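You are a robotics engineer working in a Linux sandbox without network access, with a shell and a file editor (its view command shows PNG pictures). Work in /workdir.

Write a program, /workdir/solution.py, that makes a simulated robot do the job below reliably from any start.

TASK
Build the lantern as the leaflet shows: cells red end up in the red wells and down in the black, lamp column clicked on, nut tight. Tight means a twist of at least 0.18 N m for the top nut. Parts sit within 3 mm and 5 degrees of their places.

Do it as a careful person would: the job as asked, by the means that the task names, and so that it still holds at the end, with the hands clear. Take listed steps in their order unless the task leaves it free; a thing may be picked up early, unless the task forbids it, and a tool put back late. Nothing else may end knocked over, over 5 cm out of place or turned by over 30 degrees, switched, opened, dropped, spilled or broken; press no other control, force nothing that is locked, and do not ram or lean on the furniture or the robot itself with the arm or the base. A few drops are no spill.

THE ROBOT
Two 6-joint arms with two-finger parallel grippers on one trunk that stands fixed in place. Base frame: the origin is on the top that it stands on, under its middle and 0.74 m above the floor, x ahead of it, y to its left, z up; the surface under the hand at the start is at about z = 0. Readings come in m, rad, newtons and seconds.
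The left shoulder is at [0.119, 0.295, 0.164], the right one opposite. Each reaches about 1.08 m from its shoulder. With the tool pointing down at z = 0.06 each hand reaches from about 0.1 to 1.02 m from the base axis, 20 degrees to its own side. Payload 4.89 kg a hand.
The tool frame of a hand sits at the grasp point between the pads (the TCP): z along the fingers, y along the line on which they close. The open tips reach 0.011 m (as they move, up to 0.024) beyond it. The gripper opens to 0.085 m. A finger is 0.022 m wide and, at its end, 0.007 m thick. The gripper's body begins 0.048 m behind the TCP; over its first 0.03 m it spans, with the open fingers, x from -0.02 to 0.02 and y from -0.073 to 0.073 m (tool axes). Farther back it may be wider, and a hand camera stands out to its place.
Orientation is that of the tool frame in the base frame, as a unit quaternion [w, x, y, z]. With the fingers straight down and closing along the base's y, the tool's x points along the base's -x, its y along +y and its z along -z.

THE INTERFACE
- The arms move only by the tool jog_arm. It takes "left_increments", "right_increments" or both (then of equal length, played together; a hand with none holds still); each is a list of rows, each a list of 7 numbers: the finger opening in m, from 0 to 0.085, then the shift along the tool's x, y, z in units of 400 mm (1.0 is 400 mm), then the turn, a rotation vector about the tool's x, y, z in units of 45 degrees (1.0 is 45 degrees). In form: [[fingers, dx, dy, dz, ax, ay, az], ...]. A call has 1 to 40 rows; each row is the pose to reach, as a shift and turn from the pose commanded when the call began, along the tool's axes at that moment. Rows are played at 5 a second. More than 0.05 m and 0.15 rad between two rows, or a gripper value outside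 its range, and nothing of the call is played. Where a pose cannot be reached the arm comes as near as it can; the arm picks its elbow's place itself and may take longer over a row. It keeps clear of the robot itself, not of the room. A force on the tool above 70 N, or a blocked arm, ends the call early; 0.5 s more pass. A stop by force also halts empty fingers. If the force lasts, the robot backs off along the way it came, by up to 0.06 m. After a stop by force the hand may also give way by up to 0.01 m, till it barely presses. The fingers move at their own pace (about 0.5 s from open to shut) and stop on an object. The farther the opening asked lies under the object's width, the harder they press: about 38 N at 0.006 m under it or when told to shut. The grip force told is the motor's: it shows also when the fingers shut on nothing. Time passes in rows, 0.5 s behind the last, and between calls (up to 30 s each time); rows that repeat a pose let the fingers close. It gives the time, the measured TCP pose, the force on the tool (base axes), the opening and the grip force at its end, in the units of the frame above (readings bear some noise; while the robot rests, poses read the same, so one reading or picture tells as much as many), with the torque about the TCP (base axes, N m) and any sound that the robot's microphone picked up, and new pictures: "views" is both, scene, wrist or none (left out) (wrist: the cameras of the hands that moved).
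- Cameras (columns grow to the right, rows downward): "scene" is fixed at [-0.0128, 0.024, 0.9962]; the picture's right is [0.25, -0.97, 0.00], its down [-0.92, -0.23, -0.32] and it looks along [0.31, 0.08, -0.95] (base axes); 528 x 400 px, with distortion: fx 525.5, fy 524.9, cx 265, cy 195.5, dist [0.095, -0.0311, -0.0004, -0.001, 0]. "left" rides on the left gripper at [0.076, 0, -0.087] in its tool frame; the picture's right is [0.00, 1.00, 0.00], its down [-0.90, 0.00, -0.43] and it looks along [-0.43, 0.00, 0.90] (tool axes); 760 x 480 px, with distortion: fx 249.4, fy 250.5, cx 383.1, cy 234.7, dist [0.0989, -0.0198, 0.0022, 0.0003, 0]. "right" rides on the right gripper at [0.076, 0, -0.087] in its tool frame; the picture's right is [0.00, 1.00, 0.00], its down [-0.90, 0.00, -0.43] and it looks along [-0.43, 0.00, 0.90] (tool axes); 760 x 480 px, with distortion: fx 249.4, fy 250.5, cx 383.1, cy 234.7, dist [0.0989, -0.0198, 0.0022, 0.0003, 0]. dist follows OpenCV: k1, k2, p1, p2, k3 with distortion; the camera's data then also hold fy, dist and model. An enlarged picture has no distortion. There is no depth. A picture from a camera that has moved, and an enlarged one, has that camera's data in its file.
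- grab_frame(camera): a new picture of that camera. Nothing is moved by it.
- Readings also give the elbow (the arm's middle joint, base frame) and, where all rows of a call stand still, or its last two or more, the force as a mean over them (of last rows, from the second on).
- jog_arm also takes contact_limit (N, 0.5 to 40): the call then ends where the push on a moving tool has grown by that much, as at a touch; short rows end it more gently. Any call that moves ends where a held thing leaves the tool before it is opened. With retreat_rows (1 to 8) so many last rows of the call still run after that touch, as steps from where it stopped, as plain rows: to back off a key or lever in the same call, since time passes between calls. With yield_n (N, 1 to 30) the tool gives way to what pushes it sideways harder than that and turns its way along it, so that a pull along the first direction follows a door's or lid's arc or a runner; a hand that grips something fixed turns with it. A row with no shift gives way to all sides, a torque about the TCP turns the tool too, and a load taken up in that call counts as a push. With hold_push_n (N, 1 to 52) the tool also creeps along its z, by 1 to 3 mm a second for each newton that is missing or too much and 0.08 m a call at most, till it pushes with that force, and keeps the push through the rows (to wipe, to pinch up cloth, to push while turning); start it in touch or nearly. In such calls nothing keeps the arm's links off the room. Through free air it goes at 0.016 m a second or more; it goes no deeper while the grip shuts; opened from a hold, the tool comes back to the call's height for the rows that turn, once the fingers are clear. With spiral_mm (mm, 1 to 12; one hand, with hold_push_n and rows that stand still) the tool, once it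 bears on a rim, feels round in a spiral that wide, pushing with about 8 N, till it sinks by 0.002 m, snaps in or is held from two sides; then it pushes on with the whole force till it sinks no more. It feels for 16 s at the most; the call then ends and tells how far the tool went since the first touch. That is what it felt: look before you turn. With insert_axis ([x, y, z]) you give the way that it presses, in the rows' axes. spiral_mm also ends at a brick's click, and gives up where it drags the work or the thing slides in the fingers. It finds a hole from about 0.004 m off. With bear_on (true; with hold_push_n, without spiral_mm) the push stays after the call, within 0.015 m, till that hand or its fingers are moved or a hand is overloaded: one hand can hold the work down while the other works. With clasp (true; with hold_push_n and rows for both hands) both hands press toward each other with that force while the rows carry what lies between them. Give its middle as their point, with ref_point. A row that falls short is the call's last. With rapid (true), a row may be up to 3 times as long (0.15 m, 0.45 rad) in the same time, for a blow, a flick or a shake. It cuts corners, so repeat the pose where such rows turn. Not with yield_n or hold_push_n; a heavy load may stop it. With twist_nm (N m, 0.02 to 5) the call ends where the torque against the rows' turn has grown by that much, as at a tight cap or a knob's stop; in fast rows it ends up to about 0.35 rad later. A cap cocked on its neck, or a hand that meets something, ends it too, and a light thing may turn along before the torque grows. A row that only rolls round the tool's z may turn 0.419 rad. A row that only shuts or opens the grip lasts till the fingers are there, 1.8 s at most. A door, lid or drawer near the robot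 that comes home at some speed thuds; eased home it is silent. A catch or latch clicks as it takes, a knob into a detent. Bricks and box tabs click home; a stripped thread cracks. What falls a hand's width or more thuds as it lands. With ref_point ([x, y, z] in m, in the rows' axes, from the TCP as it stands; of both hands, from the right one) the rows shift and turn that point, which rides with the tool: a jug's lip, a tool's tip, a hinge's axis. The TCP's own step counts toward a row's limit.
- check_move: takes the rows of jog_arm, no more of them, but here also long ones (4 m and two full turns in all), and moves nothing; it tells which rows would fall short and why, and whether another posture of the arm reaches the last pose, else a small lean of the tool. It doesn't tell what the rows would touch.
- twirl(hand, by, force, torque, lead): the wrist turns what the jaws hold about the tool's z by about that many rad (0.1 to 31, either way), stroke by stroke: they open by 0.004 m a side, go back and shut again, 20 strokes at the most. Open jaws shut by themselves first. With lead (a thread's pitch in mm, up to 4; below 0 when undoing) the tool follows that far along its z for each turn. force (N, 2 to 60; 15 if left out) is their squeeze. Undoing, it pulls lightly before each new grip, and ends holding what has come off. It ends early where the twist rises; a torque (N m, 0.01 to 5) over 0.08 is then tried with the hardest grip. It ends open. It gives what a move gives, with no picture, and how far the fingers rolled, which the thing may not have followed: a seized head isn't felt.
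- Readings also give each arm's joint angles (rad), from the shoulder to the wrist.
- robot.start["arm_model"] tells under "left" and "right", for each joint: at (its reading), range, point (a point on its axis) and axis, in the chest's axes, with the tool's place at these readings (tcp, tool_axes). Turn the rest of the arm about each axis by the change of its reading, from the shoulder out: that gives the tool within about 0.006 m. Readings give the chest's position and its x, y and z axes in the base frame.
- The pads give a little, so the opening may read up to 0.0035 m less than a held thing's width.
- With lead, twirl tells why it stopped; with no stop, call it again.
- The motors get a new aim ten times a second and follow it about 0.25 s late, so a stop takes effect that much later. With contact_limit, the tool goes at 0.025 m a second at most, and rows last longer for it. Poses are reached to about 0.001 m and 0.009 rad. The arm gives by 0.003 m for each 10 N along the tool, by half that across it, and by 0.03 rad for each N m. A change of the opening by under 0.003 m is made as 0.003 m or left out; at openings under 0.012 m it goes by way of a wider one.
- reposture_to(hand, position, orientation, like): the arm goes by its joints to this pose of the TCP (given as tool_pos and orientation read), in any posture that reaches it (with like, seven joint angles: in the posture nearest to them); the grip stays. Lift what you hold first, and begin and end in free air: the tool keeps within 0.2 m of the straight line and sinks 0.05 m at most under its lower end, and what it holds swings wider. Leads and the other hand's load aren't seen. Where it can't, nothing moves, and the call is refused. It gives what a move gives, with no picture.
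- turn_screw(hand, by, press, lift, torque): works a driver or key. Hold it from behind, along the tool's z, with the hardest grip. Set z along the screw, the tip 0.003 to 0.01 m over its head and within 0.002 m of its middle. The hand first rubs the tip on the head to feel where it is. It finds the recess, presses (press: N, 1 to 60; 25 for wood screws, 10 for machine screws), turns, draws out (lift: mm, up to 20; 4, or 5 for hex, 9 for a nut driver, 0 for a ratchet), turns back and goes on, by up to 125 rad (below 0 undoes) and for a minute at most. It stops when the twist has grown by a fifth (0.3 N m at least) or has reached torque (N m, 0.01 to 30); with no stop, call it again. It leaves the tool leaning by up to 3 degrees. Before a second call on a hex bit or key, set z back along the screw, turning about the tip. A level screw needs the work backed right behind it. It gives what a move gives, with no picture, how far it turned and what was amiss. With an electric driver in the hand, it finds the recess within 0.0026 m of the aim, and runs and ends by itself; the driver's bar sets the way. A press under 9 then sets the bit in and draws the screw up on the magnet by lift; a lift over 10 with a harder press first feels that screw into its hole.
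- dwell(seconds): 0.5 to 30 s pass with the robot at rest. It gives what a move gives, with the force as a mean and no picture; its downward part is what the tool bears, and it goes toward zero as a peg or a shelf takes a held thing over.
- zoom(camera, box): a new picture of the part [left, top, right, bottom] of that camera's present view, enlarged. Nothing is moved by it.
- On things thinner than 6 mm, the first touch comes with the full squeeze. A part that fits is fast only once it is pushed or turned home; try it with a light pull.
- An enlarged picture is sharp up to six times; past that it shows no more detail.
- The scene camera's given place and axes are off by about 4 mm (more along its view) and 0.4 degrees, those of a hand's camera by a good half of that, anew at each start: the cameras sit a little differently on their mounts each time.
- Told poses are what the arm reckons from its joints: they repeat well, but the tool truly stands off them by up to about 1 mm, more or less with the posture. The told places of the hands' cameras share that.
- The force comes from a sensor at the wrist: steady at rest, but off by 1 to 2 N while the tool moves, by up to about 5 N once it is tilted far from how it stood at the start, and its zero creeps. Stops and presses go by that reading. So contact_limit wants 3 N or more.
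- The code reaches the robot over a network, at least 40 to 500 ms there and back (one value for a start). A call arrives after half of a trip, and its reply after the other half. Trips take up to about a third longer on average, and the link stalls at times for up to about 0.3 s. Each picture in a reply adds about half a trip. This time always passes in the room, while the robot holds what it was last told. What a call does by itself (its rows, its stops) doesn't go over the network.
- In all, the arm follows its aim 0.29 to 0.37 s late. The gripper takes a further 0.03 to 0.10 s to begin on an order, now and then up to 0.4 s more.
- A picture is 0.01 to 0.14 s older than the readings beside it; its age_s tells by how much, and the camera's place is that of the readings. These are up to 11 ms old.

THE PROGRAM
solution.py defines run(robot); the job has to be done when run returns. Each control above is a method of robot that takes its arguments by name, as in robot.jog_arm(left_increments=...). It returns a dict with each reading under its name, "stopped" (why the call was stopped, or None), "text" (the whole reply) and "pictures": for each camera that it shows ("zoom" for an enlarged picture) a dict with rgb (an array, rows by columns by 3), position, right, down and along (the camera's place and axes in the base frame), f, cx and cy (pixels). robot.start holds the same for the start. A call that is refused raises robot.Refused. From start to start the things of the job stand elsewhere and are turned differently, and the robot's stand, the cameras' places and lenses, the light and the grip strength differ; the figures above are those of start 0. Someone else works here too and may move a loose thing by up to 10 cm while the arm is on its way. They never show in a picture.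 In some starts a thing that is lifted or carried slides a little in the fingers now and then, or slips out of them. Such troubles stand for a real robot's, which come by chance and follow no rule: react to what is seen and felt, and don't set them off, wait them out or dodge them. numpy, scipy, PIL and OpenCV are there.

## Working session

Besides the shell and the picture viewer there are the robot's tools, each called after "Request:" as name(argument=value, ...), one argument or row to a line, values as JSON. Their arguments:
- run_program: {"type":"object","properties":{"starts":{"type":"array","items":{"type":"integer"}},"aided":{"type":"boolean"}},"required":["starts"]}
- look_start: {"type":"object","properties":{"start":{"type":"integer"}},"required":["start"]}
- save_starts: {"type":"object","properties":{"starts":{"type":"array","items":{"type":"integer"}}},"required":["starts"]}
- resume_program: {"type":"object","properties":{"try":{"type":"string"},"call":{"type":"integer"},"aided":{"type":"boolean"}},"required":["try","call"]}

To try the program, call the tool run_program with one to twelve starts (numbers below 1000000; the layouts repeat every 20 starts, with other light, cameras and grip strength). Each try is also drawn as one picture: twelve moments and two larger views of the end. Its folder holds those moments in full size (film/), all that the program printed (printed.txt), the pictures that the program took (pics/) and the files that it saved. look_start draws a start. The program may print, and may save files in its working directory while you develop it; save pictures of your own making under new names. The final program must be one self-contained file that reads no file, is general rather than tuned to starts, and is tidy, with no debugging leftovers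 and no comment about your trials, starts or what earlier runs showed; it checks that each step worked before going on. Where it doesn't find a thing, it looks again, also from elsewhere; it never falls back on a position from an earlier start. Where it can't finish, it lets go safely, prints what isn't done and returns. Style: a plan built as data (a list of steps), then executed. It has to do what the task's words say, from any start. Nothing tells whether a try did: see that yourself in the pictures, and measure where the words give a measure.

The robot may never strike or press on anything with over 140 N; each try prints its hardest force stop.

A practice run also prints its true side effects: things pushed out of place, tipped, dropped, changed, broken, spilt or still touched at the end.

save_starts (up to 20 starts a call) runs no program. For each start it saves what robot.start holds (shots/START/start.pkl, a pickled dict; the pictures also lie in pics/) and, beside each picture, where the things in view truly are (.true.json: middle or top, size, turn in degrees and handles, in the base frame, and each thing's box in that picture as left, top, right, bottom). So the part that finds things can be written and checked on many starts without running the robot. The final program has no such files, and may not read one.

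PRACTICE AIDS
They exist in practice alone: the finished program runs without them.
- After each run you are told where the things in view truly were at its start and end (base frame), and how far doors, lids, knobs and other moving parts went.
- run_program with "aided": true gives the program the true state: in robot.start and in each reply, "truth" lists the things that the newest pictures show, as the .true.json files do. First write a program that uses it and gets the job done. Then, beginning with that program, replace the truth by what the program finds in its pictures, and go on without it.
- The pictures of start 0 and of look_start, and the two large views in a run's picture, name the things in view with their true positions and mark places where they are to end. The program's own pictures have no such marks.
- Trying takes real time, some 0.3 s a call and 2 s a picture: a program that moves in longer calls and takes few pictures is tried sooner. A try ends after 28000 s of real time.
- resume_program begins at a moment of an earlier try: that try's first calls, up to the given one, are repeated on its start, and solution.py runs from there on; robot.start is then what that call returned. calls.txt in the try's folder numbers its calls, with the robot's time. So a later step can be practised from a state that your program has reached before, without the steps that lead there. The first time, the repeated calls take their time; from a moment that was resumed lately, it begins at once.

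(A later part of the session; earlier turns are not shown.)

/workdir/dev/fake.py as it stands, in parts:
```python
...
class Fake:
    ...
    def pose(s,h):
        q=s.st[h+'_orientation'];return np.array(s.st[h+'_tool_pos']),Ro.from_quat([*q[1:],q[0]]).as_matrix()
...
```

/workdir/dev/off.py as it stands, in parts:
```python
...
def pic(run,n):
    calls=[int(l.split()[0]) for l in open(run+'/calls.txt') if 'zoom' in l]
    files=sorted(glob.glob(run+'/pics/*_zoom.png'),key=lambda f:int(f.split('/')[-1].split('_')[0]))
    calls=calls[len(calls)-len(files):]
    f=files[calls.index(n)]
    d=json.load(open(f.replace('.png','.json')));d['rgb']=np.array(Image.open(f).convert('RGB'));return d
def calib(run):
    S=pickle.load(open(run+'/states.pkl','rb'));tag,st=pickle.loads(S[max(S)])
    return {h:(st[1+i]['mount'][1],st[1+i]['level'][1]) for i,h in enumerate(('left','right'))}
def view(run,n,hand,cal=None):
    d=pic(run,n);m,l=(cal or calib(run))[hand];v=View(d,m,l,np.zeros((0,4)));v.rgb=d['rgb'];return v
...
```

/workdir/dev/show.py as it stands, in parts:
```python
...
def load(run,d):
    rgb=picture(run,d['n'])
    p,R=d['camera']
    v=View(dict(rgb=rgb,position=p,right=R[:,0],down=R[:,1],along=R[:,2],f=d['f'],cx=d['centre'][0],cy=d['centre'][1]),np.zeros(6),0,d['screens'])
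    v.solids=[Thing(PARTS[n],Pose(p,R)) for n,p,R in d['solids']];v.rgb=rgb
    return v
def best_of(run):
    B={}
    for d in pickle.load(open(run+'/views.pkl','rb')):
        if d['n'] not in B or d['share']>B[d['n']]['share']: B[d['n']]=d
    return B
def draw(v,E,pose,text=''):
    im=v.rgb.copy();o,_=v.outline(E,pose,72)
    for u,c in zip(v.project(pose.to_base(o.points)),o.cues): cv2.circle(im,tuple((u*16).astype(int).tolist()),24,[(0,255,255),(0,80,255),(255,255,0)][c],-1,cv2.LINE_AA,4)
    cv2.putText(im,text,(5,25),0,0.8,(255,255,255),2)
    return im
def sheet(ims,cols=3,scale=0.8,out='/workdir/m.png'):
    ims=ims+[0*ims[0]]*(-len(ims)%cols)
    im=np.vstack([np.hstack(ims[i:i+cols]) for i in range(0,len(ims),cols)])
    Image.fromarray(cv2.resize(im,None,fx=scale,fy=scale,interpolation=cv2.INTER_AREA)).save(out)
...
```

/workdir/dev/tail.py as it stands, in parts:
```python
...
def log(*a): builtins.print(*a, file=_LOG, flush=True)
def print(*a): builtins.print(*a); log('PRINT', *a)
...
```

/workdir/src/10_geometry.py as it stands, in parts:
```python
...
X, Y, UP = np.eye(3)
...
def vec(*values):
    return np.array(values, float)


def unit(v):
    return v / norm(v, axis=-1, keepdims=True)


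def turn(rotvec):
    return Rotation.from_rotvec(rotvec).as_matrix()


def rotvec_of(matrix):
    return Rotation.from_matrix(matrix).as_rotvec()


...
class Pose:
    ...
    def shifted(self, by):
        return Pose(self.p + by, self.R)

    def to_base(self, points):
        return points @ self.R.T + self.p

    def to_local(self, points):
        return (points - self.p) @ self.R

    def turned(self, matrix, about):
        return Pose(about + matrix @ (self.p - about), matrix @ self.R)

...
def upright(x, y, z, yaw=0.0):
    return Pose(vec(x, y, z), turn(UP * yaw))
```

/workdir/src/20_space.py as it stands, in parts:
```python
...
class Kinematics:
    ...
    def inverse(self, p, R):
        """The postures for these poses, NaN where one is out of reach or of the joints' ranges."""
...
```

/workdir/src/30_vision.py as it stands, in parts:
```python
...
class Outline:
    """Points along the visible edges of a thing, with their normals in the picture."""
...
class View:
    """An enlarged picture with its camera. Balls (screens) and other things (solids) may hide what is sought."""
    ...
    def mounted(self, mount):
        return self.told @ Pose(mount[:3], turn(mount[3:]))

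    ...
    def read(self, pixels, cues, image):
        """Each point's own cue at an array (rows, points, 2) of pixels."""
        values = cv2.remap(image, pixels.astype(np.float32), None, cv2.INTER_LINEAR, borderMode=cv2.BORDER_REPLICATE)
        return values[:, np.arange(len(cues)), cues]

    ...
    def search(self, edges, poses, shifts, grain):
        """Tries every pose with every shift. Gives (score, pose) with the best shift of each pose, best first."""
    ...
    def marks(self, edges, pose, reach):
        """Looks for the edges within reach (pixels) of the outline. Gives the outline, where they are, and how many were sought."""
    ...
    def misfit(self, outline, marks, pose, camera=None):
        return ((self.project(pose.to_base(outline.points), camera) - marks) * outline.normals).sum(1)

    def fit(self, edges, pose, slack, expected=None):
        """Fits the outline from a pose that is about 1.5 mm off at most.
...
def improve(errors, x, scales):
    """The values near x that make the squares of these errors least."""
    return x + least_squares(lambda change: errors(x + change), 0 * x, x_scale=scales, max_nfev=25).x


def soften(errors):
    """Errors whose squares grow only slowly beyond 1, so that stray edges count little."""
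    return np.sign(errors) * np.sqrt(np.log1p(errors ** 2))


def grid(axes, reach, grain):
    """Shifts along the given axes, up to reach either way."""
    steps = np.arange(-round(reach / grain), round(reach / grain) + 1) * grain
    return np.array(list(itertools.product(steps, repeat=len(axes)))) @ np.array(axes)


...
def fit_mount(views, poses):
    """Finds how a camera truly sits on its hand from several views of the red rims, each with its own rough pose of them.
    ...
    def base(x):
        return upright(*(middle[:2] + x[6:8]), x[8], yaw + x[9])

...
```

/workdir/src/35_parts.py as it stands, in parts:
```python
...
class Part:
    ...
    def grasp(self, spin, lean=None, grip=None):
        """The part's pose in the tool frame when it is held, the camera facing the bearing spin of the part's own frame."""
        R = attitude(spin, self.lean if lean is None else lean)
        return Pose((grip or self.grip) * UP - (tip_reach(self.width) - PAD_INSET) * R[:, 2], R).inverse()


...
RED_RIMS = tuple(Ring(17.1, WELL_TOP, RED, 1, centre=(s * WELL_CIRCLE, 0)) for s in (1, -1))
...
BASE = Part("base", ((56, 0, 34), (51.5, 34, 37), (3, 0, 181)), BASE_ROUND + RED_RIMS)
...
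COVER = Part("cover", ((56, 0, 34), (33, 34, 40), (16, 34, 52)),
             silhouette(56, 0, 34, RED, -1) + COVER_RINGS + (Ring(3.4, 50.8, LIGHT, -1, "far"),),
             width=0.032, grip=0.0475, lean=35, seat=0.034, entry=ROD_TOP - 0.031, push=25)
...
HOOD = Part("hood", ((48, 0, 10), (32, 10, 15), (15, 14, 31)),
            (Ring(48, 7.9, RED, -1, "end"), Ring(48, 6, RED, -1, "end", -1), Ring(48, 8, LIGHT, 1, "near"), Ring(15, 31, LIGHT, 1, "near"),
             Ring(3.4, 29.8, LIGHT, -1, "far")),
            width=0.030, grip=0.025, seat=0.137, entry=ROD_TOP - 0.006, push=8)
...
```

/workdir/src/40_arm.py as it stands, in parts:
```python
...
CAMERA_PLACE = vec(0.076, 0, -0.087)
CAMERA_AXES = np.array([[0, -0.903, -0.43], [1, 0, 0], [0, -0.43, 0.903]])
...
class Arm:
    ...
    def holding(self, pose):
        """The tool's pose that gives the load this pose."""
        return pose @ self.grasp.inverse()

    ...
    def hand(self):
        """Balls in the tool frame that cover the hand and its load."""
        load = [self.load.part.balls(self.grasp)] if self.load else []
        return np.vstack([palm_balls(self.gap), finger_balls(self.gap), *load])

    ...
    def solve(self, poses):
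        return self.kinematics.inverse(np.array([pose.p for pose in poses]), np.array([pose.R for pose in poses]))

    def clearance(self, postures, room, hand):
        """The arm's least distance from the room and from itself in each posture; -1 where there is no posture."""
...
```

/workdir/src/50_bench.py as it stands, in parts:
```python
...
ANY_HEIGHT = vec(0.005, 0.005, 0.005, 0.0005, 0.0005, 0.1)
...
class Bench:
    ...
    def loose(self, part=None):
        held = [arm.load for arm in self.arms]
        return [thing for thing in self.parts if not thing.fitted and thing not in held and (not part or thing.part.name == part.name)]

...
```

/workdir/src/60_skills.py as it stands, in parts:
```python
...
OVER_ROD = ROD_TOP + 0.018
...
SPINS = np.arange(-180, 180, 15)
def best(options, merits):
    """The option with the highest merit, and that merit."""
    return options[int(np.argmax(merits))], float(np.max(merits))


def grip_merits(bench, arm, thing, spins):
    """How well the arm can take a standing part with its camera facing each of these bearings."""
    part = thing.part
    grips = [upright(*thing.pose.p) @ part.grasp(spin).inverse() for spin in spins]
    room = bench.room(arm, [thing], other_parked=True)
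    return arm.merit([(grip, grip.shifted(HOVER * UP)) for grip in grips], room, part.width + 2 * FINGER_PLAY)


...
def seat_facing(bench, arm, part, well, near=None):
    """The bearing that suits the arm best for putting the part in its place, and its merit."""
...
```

```bash
cd /workdir && grep -B9 "hood slipped" runs/022_start5/log.txt | head -10 | cut -c1-200; grep -h "check_load" runs/022_start9/log.txt | cut -c1-100 | awk 'NR%2==1'; grep calibrate runs/022_start9/log.txt | cut -c1-120; python3 - <<'EOF'
import sys
sys.path.insert(0,'/workdir/dev')
sys.argv=['x']
from show import *
ims=[]
for run,n in (('runs/022_start1',424),('runs/022_start3',303),('runs/022_start5',406),('runs/022_start1',423),('runs/022_start1',441),('runs/022_start9',450)):
    d=best_of(run)[n]; ims.append(draw(load(run,d),eval(d['edges']),Pose(*d['pose']),f"{run[-1]} {n} {d['share']:.2f}"))
sheet(ims,3,0.66)
EOF
```

```text
         step[ -0.09   0.17 -24.03] err[-0.41  0.13  0.03] aerr[ 0.    0.   -0.18]
    feel left True None cpu0.0
    check_place left hood 0.004 pic#426 share 0.92 [ 289.67 -102.36    7.21] tilt[ 0.01 -0.  ] cpu0.1
      #427 t778 jog_arm l x2  p[ 289.2 -102.    49.4] F[0.7 0.1 1.2] T[ 0.  8. -1.] gap30.0/28.9  
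      #428 t780 jog_arm l x3  p[ 289.2 -102.2   69.2] F[ 0.8  0.4 -0.4] T[-4.  9. -3.] gap30.0/29.5  
         step[ 0.  0. 20.] err[ 0.  -0.2 -0.2] aerr[0. 0. 0.]
set_in left
  route left 2 legs cpu0.0
      #429 t782 jog_arm l x16  p[ 290.  -102.1  208.5] F[ 0.6  0.7 -0.2] T[-10.   7.  -2.] gap22.0/0.2 stopped in row 7 (left hand): the held thing left the tool {'heard': 'thud'}
  !! set_in the hood slipped out of the left hand
  check_load right pic#52 share 0.77 off[-0.49 -0.27  0.07] rot[ 0.25 -0.13  0.11] cpu0.3
  check_load right pic#59 share 0.75 off[-0.62 -0.61  0.04] rot[ 0.03 -0.01  0.11] cpu0.4
  check_load right pic#104 share 0.73 off[ 0.77 -0.19  0.54] rot[ 0.01  0.05 -0.41] cpu0.3
    check_load right pic#152 share 0.68 off[-0.8  -0.52 -0.41] rot[ 0.19 -0.14 -0.11] cpu0.3
  check_load left pic#167 share 0.82 off[ 0.73 -2.87  0.39] rot[ 0.54  1.13 -0.09] cpu0.2
    check_load right pic#214 share 0.84 off[ 0.43 -0.77  0.15] rot[ 0.49 -0.28  0.23] cpu0.3
  check_load left pic#227 share 0.75 off[-0.6  -2.6   0.36] rot[ 0.64  0.49 -0.06] cpu0.2
  check_load left pic#272 share 0.77 off[ 1.13 -2.41 -0.88] rot[ 0.48 -0.41  0.17] cpu0.2
  check_load right pic#312 share 0.84 off[-0.68 -0.18  0.63] rot[0.08 0.39 0.03] cpu0.2
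  check_load left pic#352 share 0.95 off[ 0.02 -2.64  0.14] rot[0.59 0.07 0.03] cpu0.2
  check_load left pic#384 share 0.70 off[-0.62 -3.3   0.7 ] rot[ 0.61 -0.61 -0.15] cpu0.3
  check_load left pic#417 share 0.42 off[ 0.67 -2.08  1.  ] rot[-0.03 -5.58  0.25] cpu0.3
  check_load left pic#451 share 0.72 off[-0.35 -2.96 -0.62] rot[-0.25  0.25  0.28] cpu0.2
STATE 15 calibrate the left camera
calibrate left [-2.34 -2.21  2.74] level -0.42 [185.06 -68.88   0.  ] tilt[0. 0.] cpu0.9
STATE 28 calibrate the right camera
calibrate right [ 1.16 -1.12  1.81] level 0.53 [184.2  -68.93   0.  ] tilt[0. 0.] cpu0.9
```

View /workdir/m.png

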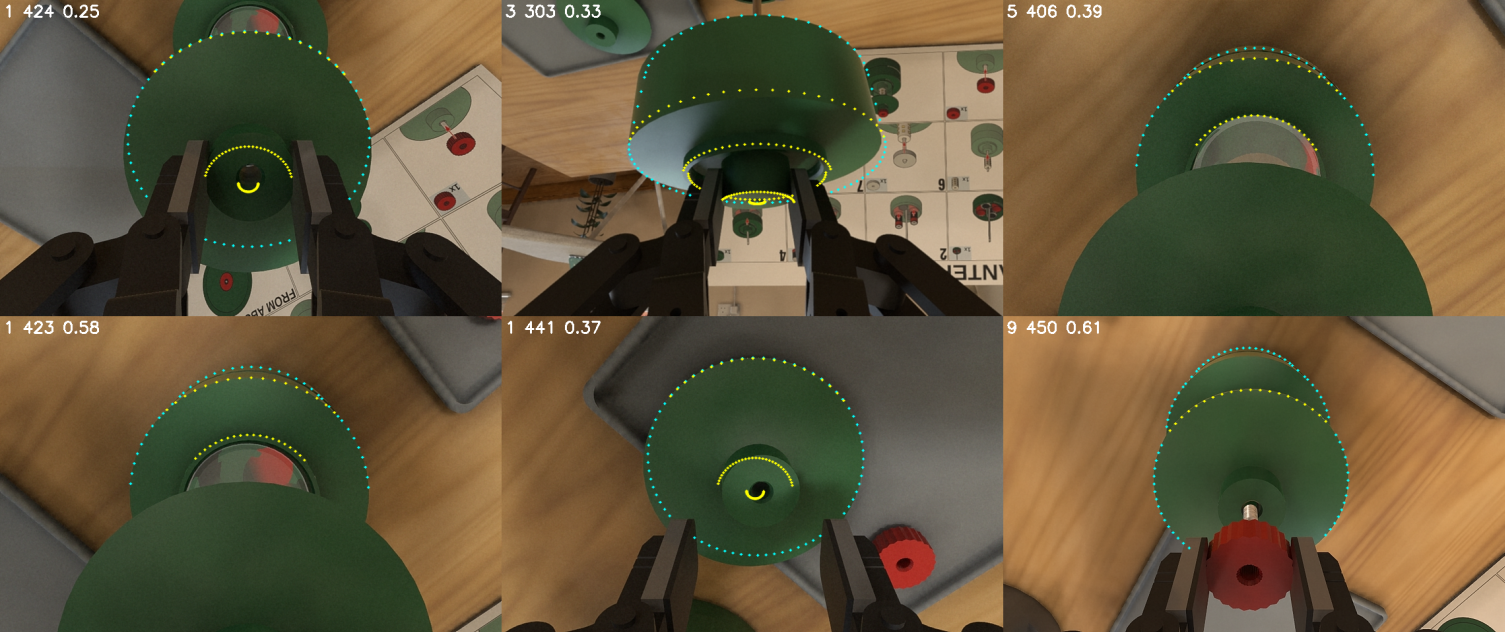

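```bash
cd /workdir && for r in runs/017_start0 runs/021_start[24] runs/022_start*; do echo $r $(grep -E "check_load .* off|^fetch|^ *pick " $r/log.txt | awk '/pick /{p=$2" "$3} /check_load/{s=$0; sub(/.*off\[/,"",s); gsub(/\] rot\[|\].*/," ",s); split(s,a," "); if (a[1]^2>6||a[3]^2>6||a[5]^2>7) printf "[%s %s x%s z%s pitch%s] ", p,$3,a[1],a[3],a[5]}'); done
cat > dev/c3.py <<'EOF'
import sys,time
sys.path.insert(0,'/workdir/dev')
sys.argv=['x']
from show import *
np.set_printoptions(precision=2,suppress=True)
ims=[]
for run,n,part in (('runs/022_start1',424,HOOD),('runs/022_start3',303,COVER),('runs/022_start9',417,HOOD),('runs/022_start5',451,HOOD)):
    d=best_of(run)[n]; view=load(run,d); exp=Pose(*d['expected']); side=view.camera.R[:,0]
    pads=exp.to_base(part.grip*UP); ray=unit(pads-view.camera.p); t=time.time()
    poses=[exp.turned(turn(side*np.radians(p)),pads).shifted(dp*ray) for p in range(-30,31,3) for dp in (-0.008,-0.004,0,0.004,0.008)]
    r=view.search(part.edges,poses,grid([np.cross(side,ray),side/5],0.009,0.0006),0.0006)
    out=[]
    for sc,p in r[:8]:
        s=view.fit(part.edges,p,vec(0.004,0.002,0.004,0.01,0.05,0.01),p); dd=exp.inverse()@s.pose
        out.append((s.share,s.pose)); print(n,round(sc,2),round(s.share,2),(dd.to_base(part.grip*UP)-part.grip*UP)*1000,np.degrees(rotvec_of(dd.R)))
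    print(time.time()-t)
    ims.append(draw(view,part.edges,max(out,key=lambda o:o[0])[1],str(n)))
sheet(ims,2,0.8)
EOF
python3 dev/c3.py
```

```text
runs/017_start0
runs/021_start2
runs/021_start4
runs/022_start1 [right cell pic#52 x0.67 z-3.3 pitch] [right cell pic#56 x0.74 z-2.5 pitch] [right cell pic#59 x0.59 z-2.73 pitch]
runs/022_start3 [right cell pic#191 x2.53 z0.3 pitch]
runs/022_start5 [right cell pic#106 x-0.3 z-3.48 pitch] [right cell pic#109 x0.3 z-3.2 pitch]
runs/022_start6 [right cell pic#140 x2.83 z12.28 pitch]
runs/022_start7 [right cell pic#263 x0.28 z10.49 pitch]
runs/022_start9
424 0.37 0.43 [ 0.67 -0.72 -0.21] [  0.14 -17.2    0.06]
424 0.36 0.35 [ 1.53 -0.49  0.61] [ -0.03 -15.34   0.03]
424 0.35 0.41 [-0.45 -0.41 -0.65] [ -0.21 -20.14   0.01]
424 0.3 0.34 [-1.41 -0.5  -1.36] [ -0.15 -21.9    0.01]
424 0.28 0.45 [ 0.64 -0.71 -0.15] [  0.16 -17.26   0.07]
424 0.28 0.39 [-0.1  -0.33 -1.13] [ -0.28 -19.04  -0.01]
424 0.27 0.4 [-0.71 -0.39 -0.3 ] [ -0.12 -20.67   0.03]
424 0.27 0.35 [-4.83 -0.61 -2.8 ] [  0.08 -29.33   0.07]
0.6454184055328369
303 0.33 0.21 [ 4.14 -1.62 -0.67] [-0.35 -2.72  0.01]
303 0.33 0.33 [-2.21 -0.85  1.36] [-0.43 -0.1   0.02]
303 0.33 0.34 [-2.09 -0.8   1.28] [-0.44  0.04  0.02]
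303 0.32 0.33 [-1.62 -1.56  1.3 ] [-0.38  4.74 -0.02]
303 0.32 0.26 [ 8.27 -2.03 -1.92] [-0.27 -2.23  0.01]
303 0.32 0.32 [-2.01 -0.86  1.23] [-0.51  0.47  0.  ]
303 0.32 0.32 [-1.67 -1.52  1.31] [-0.44  4.61  0.  ]
303 0.32 0.33 [-1.63 -1.55  1.29] [-0.43  4.64  0.  ]
0.9058942794799805
417 0.39 0.41 [ 0.78 -1.79  0.92] [-0.26 -6.26 -0.1 ]
417 0.37 0.7 [ 0.07 -2.54 -0.18] [ 1.15 -7.99 -0.04]
417 0.36 0.7 [ 0.06 -2.55 -0.17] [ 1.14 -8.03 -0.09]
417 0.31 0.73 [ 0.02 -2.57 -0.09] [ 1.1  -8.25 -0.13]
417 0.31 0.39 [-2.83 -2.97  6.4 ] [ -0.18 -12.88  -0.17]
417 0.31 0.6 [-0.33 -2.61  0.53] [ 0.69 -9.23 -0.15]
417 0.31 0.44 [-3.03 -3.    6.77] [ -0.13 -13.44  -0.21]
417 0.3 0.44 [ 0.65 -2.09  1.48] [-0.08 -5.73 -0.04]
0.7019355297088623
451 0.4 0.68 [ 0.28 -0.32 -0.57] [ 0.12 -9.11  0.02]
451 0.37 0.7 [ 0.28 -0.31 -0.58] [ 0.11 -9.15  0.02]
451 0.34 0.33 [ 1.21 -0.71  0.88] [ 0.24 -6.76  0.02]
451 0.33 0.68 [ 0.29 -0.32 -0.62] [ 0.13 -9.18  0.03]
451 0.33 0.3 [-2.33 -0.46  0.08] [  0.15 -16.69   0.03]
451 0.31 0.38 [-2.97 -0.77  6.56] [  0.01 -15.     0.01]
451 0.31 0.39 [-2.53 -0.69  5.94] [ -0.02 -14.31   0.01]
451 0.3 0.31 [-3.65 -0.41  1.99] [  0.11 -19.44   0.03]
0.6693499088287354
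```

View /workdir/m.png

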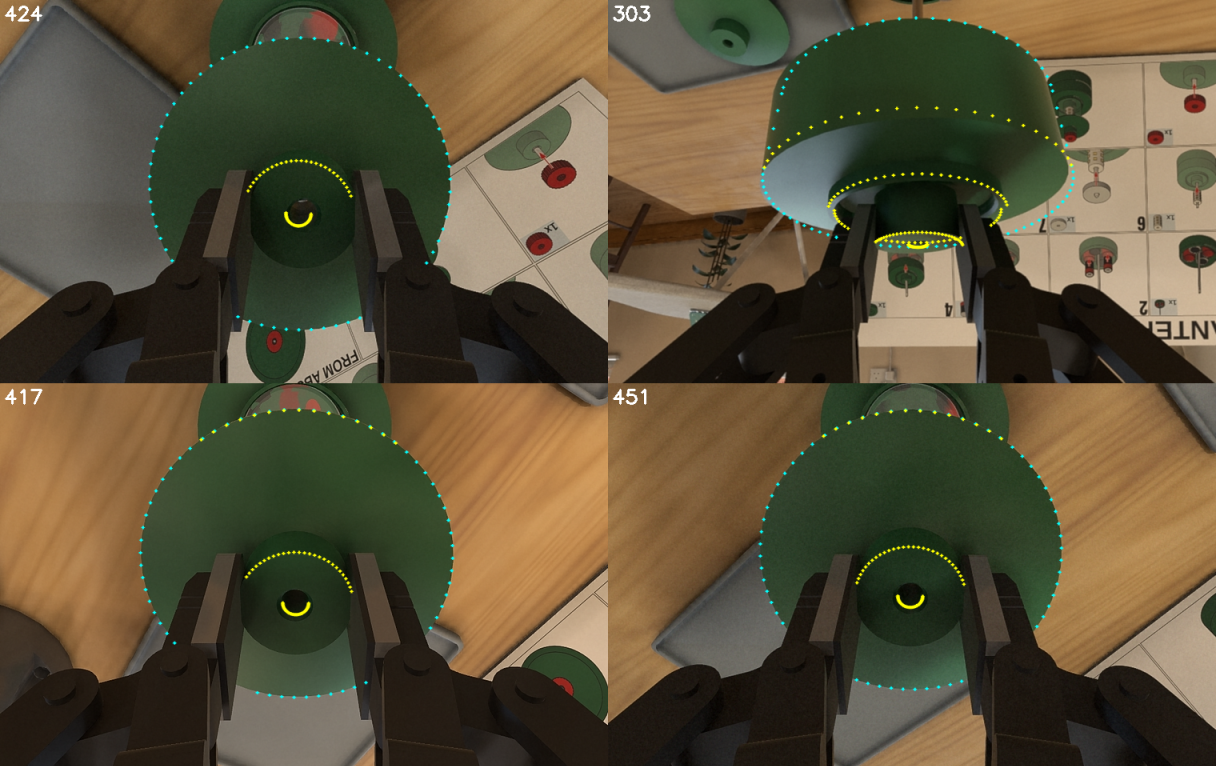

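```bash
cd /workdir && python3 - <<'EOF'
import re,glob
for r in ['runs/017_start0','runs/021_start2','runs/021_start4']+sorted(glob.glob('runs/022_start*')):
    out=[];p=None;first=False
    for l in open(r+'/log.txt'):
        m=re.match(r'\s*pick (\w+) (\w+)',l)
        if m:p=m.group(1)[0]+':'+m.group(2)[:4];first=True
        m=re.search(r'check_load (\w+) .*off\[(.*)\] rot\[(.*?)\]',l)
        if m and first:
            o=[float(x) for x in m.group(2).split()];a=[float(x) for x in m.group(3).split()];first=False
            out.append(f"{p}({o[0]:.0f},{o[2]:.0f},{a[1]:.0f}d)")
    print(r[5:],' '.join(out))
EOF
for r in 9 3 1; do sed -n '/STATE.*hood on/,/check_load/p' runs/022_start$r/log.txt | tail -12 | grep -v "^ *feel" | cut -c1-150; done
```

```text
017_start0 r:cell(-0,-0,0d) r:cell(-0,0,-0d) l:cell(1,1,0d) l:cell(0,1,0d) l:cove(0,0,0d) l:lamp(1,0,0d) r:refl(1,0,-0d) l:glob(-0,1,-0d) l:hood(0,1,1d) r:nut(0,-1,1d)
021_start2 l:cell(-1,-1,-1d) l:cell(1,1,0d) r:cell(0,-0,-0d) l:cell(1,1,-0d) l:cove(1,0,0d) r:lamp(-0,1,0d) r:refl(1,0,-0d) l:glob(-1,2,-0d)
021_start4 r:cell(-0,1,0d) l:cell(1,0,0d) l:cell(0,0,0d) l:cell(0,0,-1d) l:cove(0,0,-0d) r:lamp(-0,0,0d) r:refl(0,0,-0d) l:glob(0,0,-0d)
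022_start1 r:cell(1,-3,-2d) r:cell(-0,0,-0d) r:cell(-0,-0,0d) r:cell(-0,-1,-0d) l:cove(0,-1,0d) r:lamp(-1,-0,-1d) l:refl(1,0,-0d) l:glob(-0,-1,-0d)
022_start3 r:cell(0,1,0d) r:cell(-0,-0,1d) r:cell(0,1,0d) r:cell(-1,1,1d) l:cove(-0,-1,-1d) r:lamp(0,0,0d) r:refl(1,-0,0d) l:glob(-1,0,-0d) r:hood(0,-0,8d) l:nut(-0,-0,1d)
022_start5 l:cell(1,1,0d) r:cell(-0,-2,-0d) l:cell(-1,-0,0d) l:cell(0,0,-1d) l:cove(0,-1,0d) r:lamp(-0,0,0d) r:refl(-0,0,0d) l:glob(1,-0,-5d) l:hood(0,-1,-9d) r:nut(-0,-0,0d)
022_start6 r:cell(-0,0,-0d) r:cell(0,1,-0d) r:cell(1,0,-0d) r:cell(0,0,-0d)
022_start7 r:cell(0,1,0d) r:cell(0,1,0d) r:cell(0,1,0d) r:cell(-0,1,0d)
022_start9 r:cell(-0,0,-0d) r:cell(0,0,0d) r:cell(-1,-0,-0d) r:cell(0,0,-0d) l:cove(1,-1,-0d) r:lamp(-1,1,0d) l:refl(0,0,0d) l:glob(-1,1,-1d) l:hood(1,1,-6d) l:nut(-0,-1,0d)
         step[  0.48  -0.15 -23.87] err[ 0.32 -0.25  0.07] aerr[-0.1   0.06 -0.26]
    check_place left hood 0.004 pic#412 share 0.90 [ 359.01 -280.75    6.6 ] tilt[-0.01 -0.  ] cpu0.1
      #413 t652 jog_arm l x2  p[ 359.4 -280.6   49.2] F[-0.5  0.4  1.2] T[-4. -6.  0.] gap29.5/32.4  
      #414 t654 jog_arm l x3  p[ 359.2 -280.6   69.1] F[-0.7  0.3 -0.1] T[ -4. -10.   1.] gap29.5/32.0  
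         step[ 0.  0. 20.] err[-0.2  0.  -0.1] aerr[0. 0. 0.]
set_in left
  route left 1 legs cpu0.0
      #415 t657 jog_arm l x14  p[185.8 -68.5 241. ] F[-0.4 -0.1 -0.4] T[ 2. -4.  0.] gap29.5/32.1  
         step[-173.17  211.95  172.5 ] err[-0.23  0.15 -0.6 ] aerr[ 0.16  0.03 -0.  ]
  check_base left 0.012 pic#416 share 0.61 [185.48 -70.05   0.  ] tilt[0. 0.] yaw -60.1 cpu0.0
  check_load left pic#417 share 0.42 off[ 0.67 -2.08  1.  ] rot[-0.03 -5.58  0.25] cpu0.3
         step[ -0.32  -0.23 -24.02] err[-0.08  0.03  0.12] aerr[ 0.22  0.06 -0.2 ]
    check_place right hood 0.004 pic#454 share 0.84 [ 411.45 -180.83    6.69] tilt[0.01 0.  ] cpu0.1
      #455 t721 jog_arm r x2  p[ 411.4 -180.8   49.4] F[ 0.1 -0.7  0. ] T[9. 0. 2.] gap29.3/36.9  
      #456 t723 jog_arm r x3  p[ 411.2 -180.9   69.1] F[ 0.3  0.1 -0.3] T[-1.  4. -1.] gap29.3/37.0  
         step[ 0.  0. 20.] err[-0.2 -0.1 -0.3] aerr[0. 0. 0.]
set_in right
  route right 1 legs cpu0.0
      #457 t726 jog_arm r x11  p[363.8   4.8 241.1] F[-0.5 -0.1 -0.2] T[ 2. -7. -2.] gap28.7/35.8  
         step[-46.64 184.29 172.61] err[-0.76  1.41 -0.61] aerr[-0.46 -0.09 -0.13]
  check_base right 0.012 pic#458 share 0.62 [365.56   3.56   0.  ] tilt[0. 0.] yaw -61.7 cpu0.0
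  check_load right pic#459 share 0.66 off[ 0.14 -1.3  -0.3 ] rot[0.69 7.84 0.14] cpu0.3
    check_place left hood 0.004 pic#419 share 0.95 [ 361.35 -279.92    7.02] tilt[0. 0.] cpu0.1
      #420 t682 jog_arm l x2  p[ 362.1 -279.3   49.2] F[ 0.   0.7 -0.1] T[-8. -2.  2.] gap29.7/31.4  
      #421 t683 jog_arm l x3  p[ 361.9 -279.3   68.7] F[-0.3  0.2 -1.5] T[-4. -3.  0.] gap29.7/31.3  
         step[ 0.  0. 20.] err[-0.2  0.  -0.5] aerr[0.04 0.11 0.  ]
set_in left
  route left 1 legs cpu0.0
      #422 t687 jog_arm l x12  p[308.5 -71.4 240.8] F[-0.7  0.4 -1.6] T[-6. -9.  0.] gap28.7/23.8  
         step[-52.12 207.43 172.48] err[-1.28  0.47 -0.38] aerr[-0.  0. -0.]
  check_base left 0.012 pic#423 share 0.58 [310.38 -73.26   0.  ] tilt[0. 0.] yaw -80.5 cpu0.0
   pic#424 share 0.25
    !! check_load the hood sits badly in the left hand
```

```bash
cd /workdir && sed -n '/STATE.*cover over/,/check_load/p' runs/022_start3/log.txt | tail -11 | grep -v "^ *feel" | cut -c1-150; cat > dev/st.py <<'EOF'
"""offline: a bench rebuilt from a dumped state"""
import sys,os,pickle,types,glob,numpy as np
sys.path.insert(0,'/workdir/dev')
m=types.ModuleType('sol');sys.modules['sol']=m;G=m.__dict__
os.makedirs('/tmp/fk',exist_ok=True);os.chdir('/tmp/fk')
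exec(compile(''.join(open(f).read() for f in sorted(glob.glob('/workdir/src/*.py')))+open('/workdir/dev/tail.py').read(),'sol','exec'),G)
os.chdir('/workdir')
from fake import Fake
def bench_at(run,tagstart):
    n=int(run.split('start')[1])%20
    S=pickle.load(open(run+'/states.pkl','rb'))
    tag,st=[pickle.loads(v) for v in S.values() if pickle.loads(v)[0].startswith(tagstart)][0]
    b=G['Bench'](Fake(n,G))
    for o,d in zip(G['_owners'](b),st):
        for k,v in d.items(): setattr(o,k,G['_dec'](v,b))
    return b
EOF
cat > dev/c4.py <<'EOF'
from st import *
globals().update({k:v for k,v in G.items() if k[0]!='_' and k!='print'})
for run,tag,part,i in (('runs/022_start9','hood',HOOD,0),('runs/022_start3','cover',COVER,0)):
    b=bench_at(run,tag);arm=b.arms[i];th=b.loose(part)[0]
    facing,_=seat_facing(b,arm,part,None)
    spin,_=best(SPINS, grip_merits(b, arm, th, SPINS) * (1 + 0.1 * np.cos(np.radians(SPINS - facing))))
    arm.load,arm.grasp=th,part.grasp(0);arm.gap=part.width
    arm.pose=arm.holding(upright(*th.pose.p,np.radians(spin))).shifted(0.02*UP);arm.posture=arm.solve([arm.pose])[0]
    goal=arm.holding(upright(*b.base.pose.p[:2],OVER_ROD,np.radians(facing)))
    room=b.room(arm,other_parked=True)
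    print(run,spin,facing,arm.clearance(np.vstack([arm.posture,arm.solve([goal])]),room,arm.hand())*1000)
EOF
cd dev && python3 c4.py
```

```text
    check_place left cover 0.004 pic#298 share 0.64 [ 286.48 -142.88    6.56] tilt[-0.  0.] cpu0.1
      #299 t476 jog_arm l x2  p[ 277.4 -137.7   68.5] F[-2.3  0.6  3.1] T[-4. -9.  2.] gap31.3/36.5  
      #300 t477 jog_arm l x3  p[ 277.5 -137.5   88.8] F[-1.9  0.4 -0.1] T[ -5. -13.   3.] gap31.3/36.7  
         step[ 0.  0. 20.] err[0.1 0.2 0.3] aerr[0. 0. 0.]
set_in left
  route left 1 legs cpu0.0
      #301 t480 jog_arm l x10  p[355.5   6.3 260.6] F[-1.8  0.1  0.6] T[-1. -8.  2.] gap31.3/35.9  
         step[ 77.4  144.01 172.14] err[ 0.6  -0.21 -0.34] aerr[ 0.33 -0.18 -0.06]
  check_base left 0.012 pic#302 share 0.93 [364.82   3.62   0.  ] tilt[0. 0.] yaw -61.2 cpu0.2
   pic#303 share 0.33
    !! check_load the cover sits badly in the left hand
runs/022_start9 -60 -60 [-99.    32.15]
runs/022_start3 -30 -15 [-21.43  37.61]
```

```bash
cd /workdir
cat > dev/c5.py <<'EOF'
import sys,re
sys.path.insert(0,'/workdir/dev')
from off import *
DATA=[]
turns = np.radians(np.arange(0, 180, 5))
for run in ['runs/017_start0','runs/021_start2','runs/021_start4']+sorted(glob.glob('runs/022_start*')):
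    L=open(run+'/log.txt').read().split('\n'); cal=calib(run)
    zooms=[int(l.split()[0]) for l in open(run+'/calls.txt') if 'zoom' in l]
    for hand in ('left','right'):
        i=[k for k,l in enumerate(L) if l.startswith('calibrate '+hand)][0]
        base=vec(*map(float,re.search(r'level \S+ \[(.*?)\]',L[i]).group(1).split()))/1000
        j=i-1;ns=[]
        while not L[j].startswith(('STATE','  survey')):
            m=re.match(r'\s+#(\d+) ',L[j])
            if m and int(m.group(1))+1 in zooms: ns.append(int(m.group(1))+1)
            j-=1
        views=[];poses=[]
        for n in sorted(ns):
            v=View(pic(run,n),np.zeros(6),0,np.zeros((0,4)))
            _, pose = v.search(BASE.edges, [upright(*base, yaw) for yaw in turns], grid([X, Y], 0.016, 0.002), 0.002)[0]
            s=v.fit(RED_RIMS, v.fit(BASE.edges, pose, ANY_HEIGHT).pose, ANY_HEIGHT)
            if s.share>0.6: views.append(v);poses.append(s.pose)
        offs=[[float(x) for x in re.search(r'off\[(.*?)\] rot\[(.*?)\]',l).expand(r'\1 \2').split()] for l in L if 'check_load '+hand in l and 'off' in l]
        y=np.median([o[1] for o in offs]) if offs else np.nan; roll=np.median([o[3] for o in offs]) if offs else np.nan
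        DATA.append((run,hand,views,poses,cal[hand],y,roll))
        print(run,hand,len(views),y,roll,cal[hand][0][:3]*1000,np.degrees(cal[hand][0][3:]))
pickle.dump([(r,h,[(v.told.p,v.told.R,v.f,v.centre,[(lambda o,mk,_:(o.points,o.normals,mk))(*v.marks(RED_RIMS,upright(*p.p,np.angle(sum((q.R[0,0]+1j*q.R[1,0])**2 for q in ps))/2),3))]) for v,p in zip(vs,ps)],[(p.p,p.R) for p in ps],c,y,ro) for r,h,vs,ps,c,y,ro in DATA],open('/tmp/cal.pkl','wb'))
EOF
python3 dev/c5.py
```

```text
runs/017_start0 left 5 -1.545 0.46499999999999997 [0.88 1.65 2.43] [-0.3   0.42  0.56]
runs/017_start0 right 5 -1.1150000000000002 0.10500000000000001 [-0.31  1.21 -1.19] [0.17 0.16 0.31]
runs/021_start2 left 5 0.945 -0.305 [2.45 0.58 1.89] [ 0.07 -0.34  0.12]
runs/021_start2 right 5 -0.735 0.2 [-0.87  1.39 -0.92] [0.31 0.01 0.45]
runs/021_start4 left 5 0.14 -0.04 [ 0.62 -0.71  4.68] [0.08 0.31 0.05]
runs/021_start4 right 5 -0.6 0.3 [-1.63 -0.46 -5.58] [ 0.04 -0.03  0.16]
runs/022_start1 left 5 0.585 0.03 [ 1.93 -1.1   2.47] [ 0.1  -0.1  -0.21]
runs/022_start1 right 5 0.41000000000000003 -0.255 [-0.14  2.28 -0.85] [ 0.08 -0.17 -0.  ]
runs/022_start3 left 5 -0.565 -0.20500000000000002 [-0.61 -0.31 -4.77] [ 0.06 -0.07  0.05]
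runs/022_start3 right 5 -0.9299999999999999 0.745 [-2.54  1.4   1.68] [ 0.06 -0.09  0.14]
runs/022_start5 left 5 -0.14 0.03 [ 1.23 -0.43  1.31] [ 0.23  0.07 -0.25]
runs/022_start5 right 5 -0.11 -0.09 [-4.2  -2.51 -0.94] [-0.02  0.09 -0.2 ]
runs/022_start6 left 5 0.86 -0.62 [ 0.46 -2.68 -0.87] [ 0.23 -0.2  -0.43]
runs/022_start6 right 5 0.005 0.11 [-3.32 -0.13 -5.79] [-0.02  0.03 -0.28]
runs/022_start7 left 5 nan nan [ 1.94  0.44 -1.11] [ 0.32 -0.18 -0.27]
runs/022_start7 right 5 -1.795 1.225 [-3.21  2.62 -2.6 ] [0.04 0.45 0.27]
runs/022_start9 left 5 -2.87 0.52 [-2.34 -2.21  2.74] [0.25 0.63 0.9 ]
runs/022_start9 right 5 -0.295 0.12 [ 1.16 -1.12  1.81] [-0.12  0.07 -0.05]
```

```bash
cd /workdir && cat > dev/c6.py <<'EOF'
import sys
sys.path.insert(0,'/workdir/dev')
from off import *
D=pickle.load(open('/tmp/cal.pkl','rb'))
def fitm(V,P,sv,sr,ss=0.0025):
    yaw=np.angle(sum((R[0,0]+1j*R[1,0])**2 for _,R in P))/2; mid=np.mean([p for p,_ in P],0)
    scales=np.r_[ss,ss,1.5*ss,sr,sr,sr,0.01,0.01,0.0006,0.1,1.0,np.tile([sv,sv,sv,0.005],len(V))]
    def mis(x):
        out=[]
        for k,(p,R,f,c,[(pts,nor,mk)]) in enumerate(V):
            cam=Pose(p,R)@Pose(x[:3],turn(x[3:6])); e=x[11+4*k:15+4*k]
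            b=upright(*(np.r_[mid[:2]+x[6:8],x[8]]+e[:3]),yaw+x[9]+e[3]); l=cam.to_local(b.to_base(pts))
            out.append(((l[:,:2]/l[:,2:]*f+c-mk)*nor).sum(1)+x[10])
        return np.concatenate(out)
    x=np.zeros(len(scales))
    for soft in (8,2,0.5): x=improve(lambda y:np.r_[soften(mis(y)/soft),y/scales/max(soft,1)],x,scales)
    return x,np.median(abs(mis(x)))
for sv,sr in ((0.0002,0.003),(0.0004,0.003),(0.0004,0.002),(0.0007,0.002),(0.0004,0.001)):
    ys=[];rs=[];zs=[];nu=[]
    for run,hand,V,P,(m0,l0),y,roll in D:
        if np.isnan(y): continue
        x,mf=fitm(V,P,sv,sr)
        tcp=(vec(0,0,0.015)-CAMERA_PLACE)@CAMERA_AXES
        old,new=Pose(m0[:3],turn(m0[3:])),Pose(x[:3],turn(x[3:6]))
        c=old.to_local(tcp+vec(y/1000,0,0)); ys.append((new.to_base(c)-tcp)[0]*1000); zs.append(x[8]*1000); nu.append(x[11:].reshape(-1,4)[:,:3].std()*1000)
    print(sv,sr,'rms',np.sqrt(np.mean(np.square(ys))).round(2),np.array(ys),'level',np.std(zs).round(2),'nuis',np.mean(nu).round(2))
print(np.sqrt(np.nanmean([d[5]**2 for d in D])))
EOF
python3 dev/c6.py
```

```text
0.0002 0.003 rms 0.26 [-0.01 -0.34  0.41  0.03  0.04 -0.21  0.1   0.01 -0.22 -0.31 -0.47 -0.15 -0.32 -0.05 -0.54 -0.1   0.13] level 0.21 nuis 0.12
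0.0004 0.003 rms 0.23 [ 0.14 -0.17  0.35  0.13  0.14 -0.16  0.06 -0.1  -0.34 -0.33 -0.34 -0.04 -0.43 -0.04 -0.31  0.05  0.04] level 0.11 nuis 0.17
0.0004 0.002 rms 0.29 [ 0.32 -0.1   0.3   0.15  0.46 -0.22  0.   -0.1  -0.43 -0.5  -0.37 -0.08 -0.52 -0.16 -0.18  0.29 -0.03] level 0.11 nuis 0.18
0.0007 0.002 rms 0.3 [ 0.35 -0.07  0.25  0.16  0.51 -0.19 -0.02 -0.14 -0.47 -0.5  -0.33  0.02 -0.52 -0.12 -0.09  0.32 -0.09] level 0.07 nuis 0.2
0.0004 0.001 rms 0.46 [ 0.63 -0.02  0.19  0.17  0.94 -0.3  -0.09 -0.13 -0.58 -0.76 -0.42 -0.14 -0.62 -0.33  0.04  0.69 -0.13] level 0.11 nuis 0.19
1.0697670169659539
```

```bash
cd /workdir && cat > dev/ed.py <<'EOF'
def sub(path, a, b):
    path='/workdir/'+path
    s=open(path).read(); assert s.count(a)==1,(path,a,s.count(a)); open(path,'w').write(s.replace(a,b))
def between(path, start, end, new):
    """replaces from start up to (not including) end; end None = end of file"""
    path='/workdir/'+path
    s=open(path).read(); assert s.count(start)==1,(path,start,s.count(start)); i=s.index(start)
    j=len(s) if end is None else s.index(end,i+len(start))
    open(path,'w').write(s[:i]+new+s[j:])
EOF
cd dev && python3 - <<'EOF'
from ed import *
between('src/30_vision.py','def fit_mount(views, poses):',None,'''def fit_mount(views, poses):
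    """Finds how a camera truly sits on its hand from several views of the red rims, each with its own rough pose of them.

    Each view may be a little off by itself, as the arm's reckoning is.
    Gives the mount's shift and turn, the height at which this arm sees the top, the base's pose and the misfit (pixels).
    """
    yaw = np.angle(sum((pose.R[0, 0] + 1j * pose.R[1, 0]) ** 2 for pose in poses)) / 2
    rough = vec(*np.mean([pose.p[:2] for pose in poses], 0), 0, yaw)
    found = [view.marks(RED_RIMS, upright(*pose.p, yaw), 3) for view, pose in zip(views, poses)]
    slack = np.r_[[0.0025, 0.0025, 0.004], [0.003] * 3, [0.01, 0.01, 0.0006, 0.1], 1.0, [0.0004, 0.0004, 0.0004, 0.005] * len(views)]

    def misfits(x):
        mount, base, edge_bias, strays = x[:6], rough + x[6:10], x[10], x[11:].reshape(-1, 4)
        return np.concatenate([view.misfit(outline, marks, upright(*(base + stray)), view.mounted(mount)) + edge_bias
                               for view, (outline, marks, _), stray in zip(views, found, strays)])

    x = 0 * slack
    for softness in (8, 2, 0.5):
        x = improve(lambda y: np.r_[soften(misfits(y) / softness), y / slack / max(softness, 1)], x, slack)
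    return x[:6], x[8], upright(*(rough + x[6:10] * [1, 1, 0, 1])), float(np.median(abs(misfits(x)))), float(abs(x[11:].reshape(-1, 4)[:, :3]).max())


''')
EOF
cat > c7.py <<'EOF'
import sys,re
sys.path.insert(0,'/workdir/dev')
from off import *
D=pickle.load(open('/tmp/cal.pkl','rb'))
class V(View):
    def __init__(s,p,R,f,c,m): s.told=Pose(p,R);s.f=f;s.centre=c;s.m=m[0]
    def marks(s,*a): return Outline(s.m[0],s.m[1],None,None),s.m[2],0
for run,hand,VV,P,*_ in D:
    t=time.time();m,l,p,mis,stray=fit_mount([V(*v) for v in VV],[Pose(*q) for q in P]);print(run[5:],hand[0],m[:3]*1000,np.degrees(m[3:]),round(l*1000,2),p.p*1000,round(mis,2),round(stray*1000,2),round(time.time()-t,1))
EOF
python3 c7.py
```

```text
017_start0 l [2.86 2.26 1.86] [-0.22  0.19  0.07] -0.11 [258.52  70.45   0.  ] 0.09 0.29 0.1
017_start0 r [ 0.85  1.46 -1.51] [0.18 0.02 0.07] -0.35 [258.97  71.74   0.  ] 0.1 0.39 0.1
021_start2 l [1.34 0.18 1.38] [-0.03 -0.11  0.05] -0.13 [262.81  -4.18   0.  ] 0.07 0.38 0.1
021_start2 r [-0.06  0.37 -1.02] [ 0.12 -0.04  0.09] -0.12 [263.17  -4.26   0.  ] 0.07 0.36 0.1
021_start4 l [ 0.73 -0.36  4.1 ] [0.1  0.27 0.11] -0.11 [216.89 -53.7    0.  ] 0.08 0.25 0.1
021_start4 r [-1.21 -0.85 -5.47] [-0.01 -0.06 -0.01] -0.01 [216.61 -54.04   0.  ] 0.09 0.34 0.1
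022_start1 l [ 1.42 -1.49  2.1 ] [ 0.   -0.06 -0.01] -0.06 [310.11 -71.63   0.  ] 0.08 0.18 0.1
022_start1 r [-0.88  1.25 -1.08] [-0.1  -0.06  0.06] -0.08 [310.18 -71.76   0.  ] 0.09 0.31 0.1
022_start3 l [-0.38 -0.57 -4.61] [ 0.03 -0.09 -0.03] -0.05 [365.13   3.84   0.  ] 0.09 0.43 0.1
022_start3 r [-1.88  0.85  1.57] [-0.03 -0.16 -0.05] 0.07 [364.97   4.38   0.  ] 0.08 0.34 0.1
022_start5 l [ 1.2  -1.5   0.78] [ 0.01  0.03 -0.1 ] -0.09 [231.74  49.04   0.  ] 0.07 0.38 0.1
022_start5 r [-3.89 -2.65 -1.39] [-0.08  0.01 -0.09] -0.11 [231.06  48.98   0.  ] 0.07 0.43 0.1
022_start6 l [-1.02 -2.52 -0.82] [ 0.24 -0.03 -0.06] -0.08 [178.74  81.63   0.  ] 0.1 0.4 0.1
022_start6 r [-3.11  0.27 -5.69] [ 0.06 -0.05 -0.12] -0.1 [178.31  81.85   0.  ] 0.07 0.33 0.1
022_start7 l [ 0.83 -0.76 -1.51] [ 0.09 -0.06  0.02] -0.1 [349.45  32.85   0.  ] 0.1 0.32 0.1
022_start7 r [-1.15  1.34 -2.84] [-0.17  0.15  0.02] -0.03 [350.02  31.86   0.  ] 0.1 0.4 0.1
022_start9 l [ 1.1  -2.34  2.07] [0.18 0.22 0.11] -0.1 [185.09 -68.82   0.  ] 0.08 0.48 0.1
022_start9 r [ 1.67 -0.64  2.27] [-0.   -0.03 -0.07] 0.22 [184.2  -68.98   0.  ] 0.08 0.63 0.1
```

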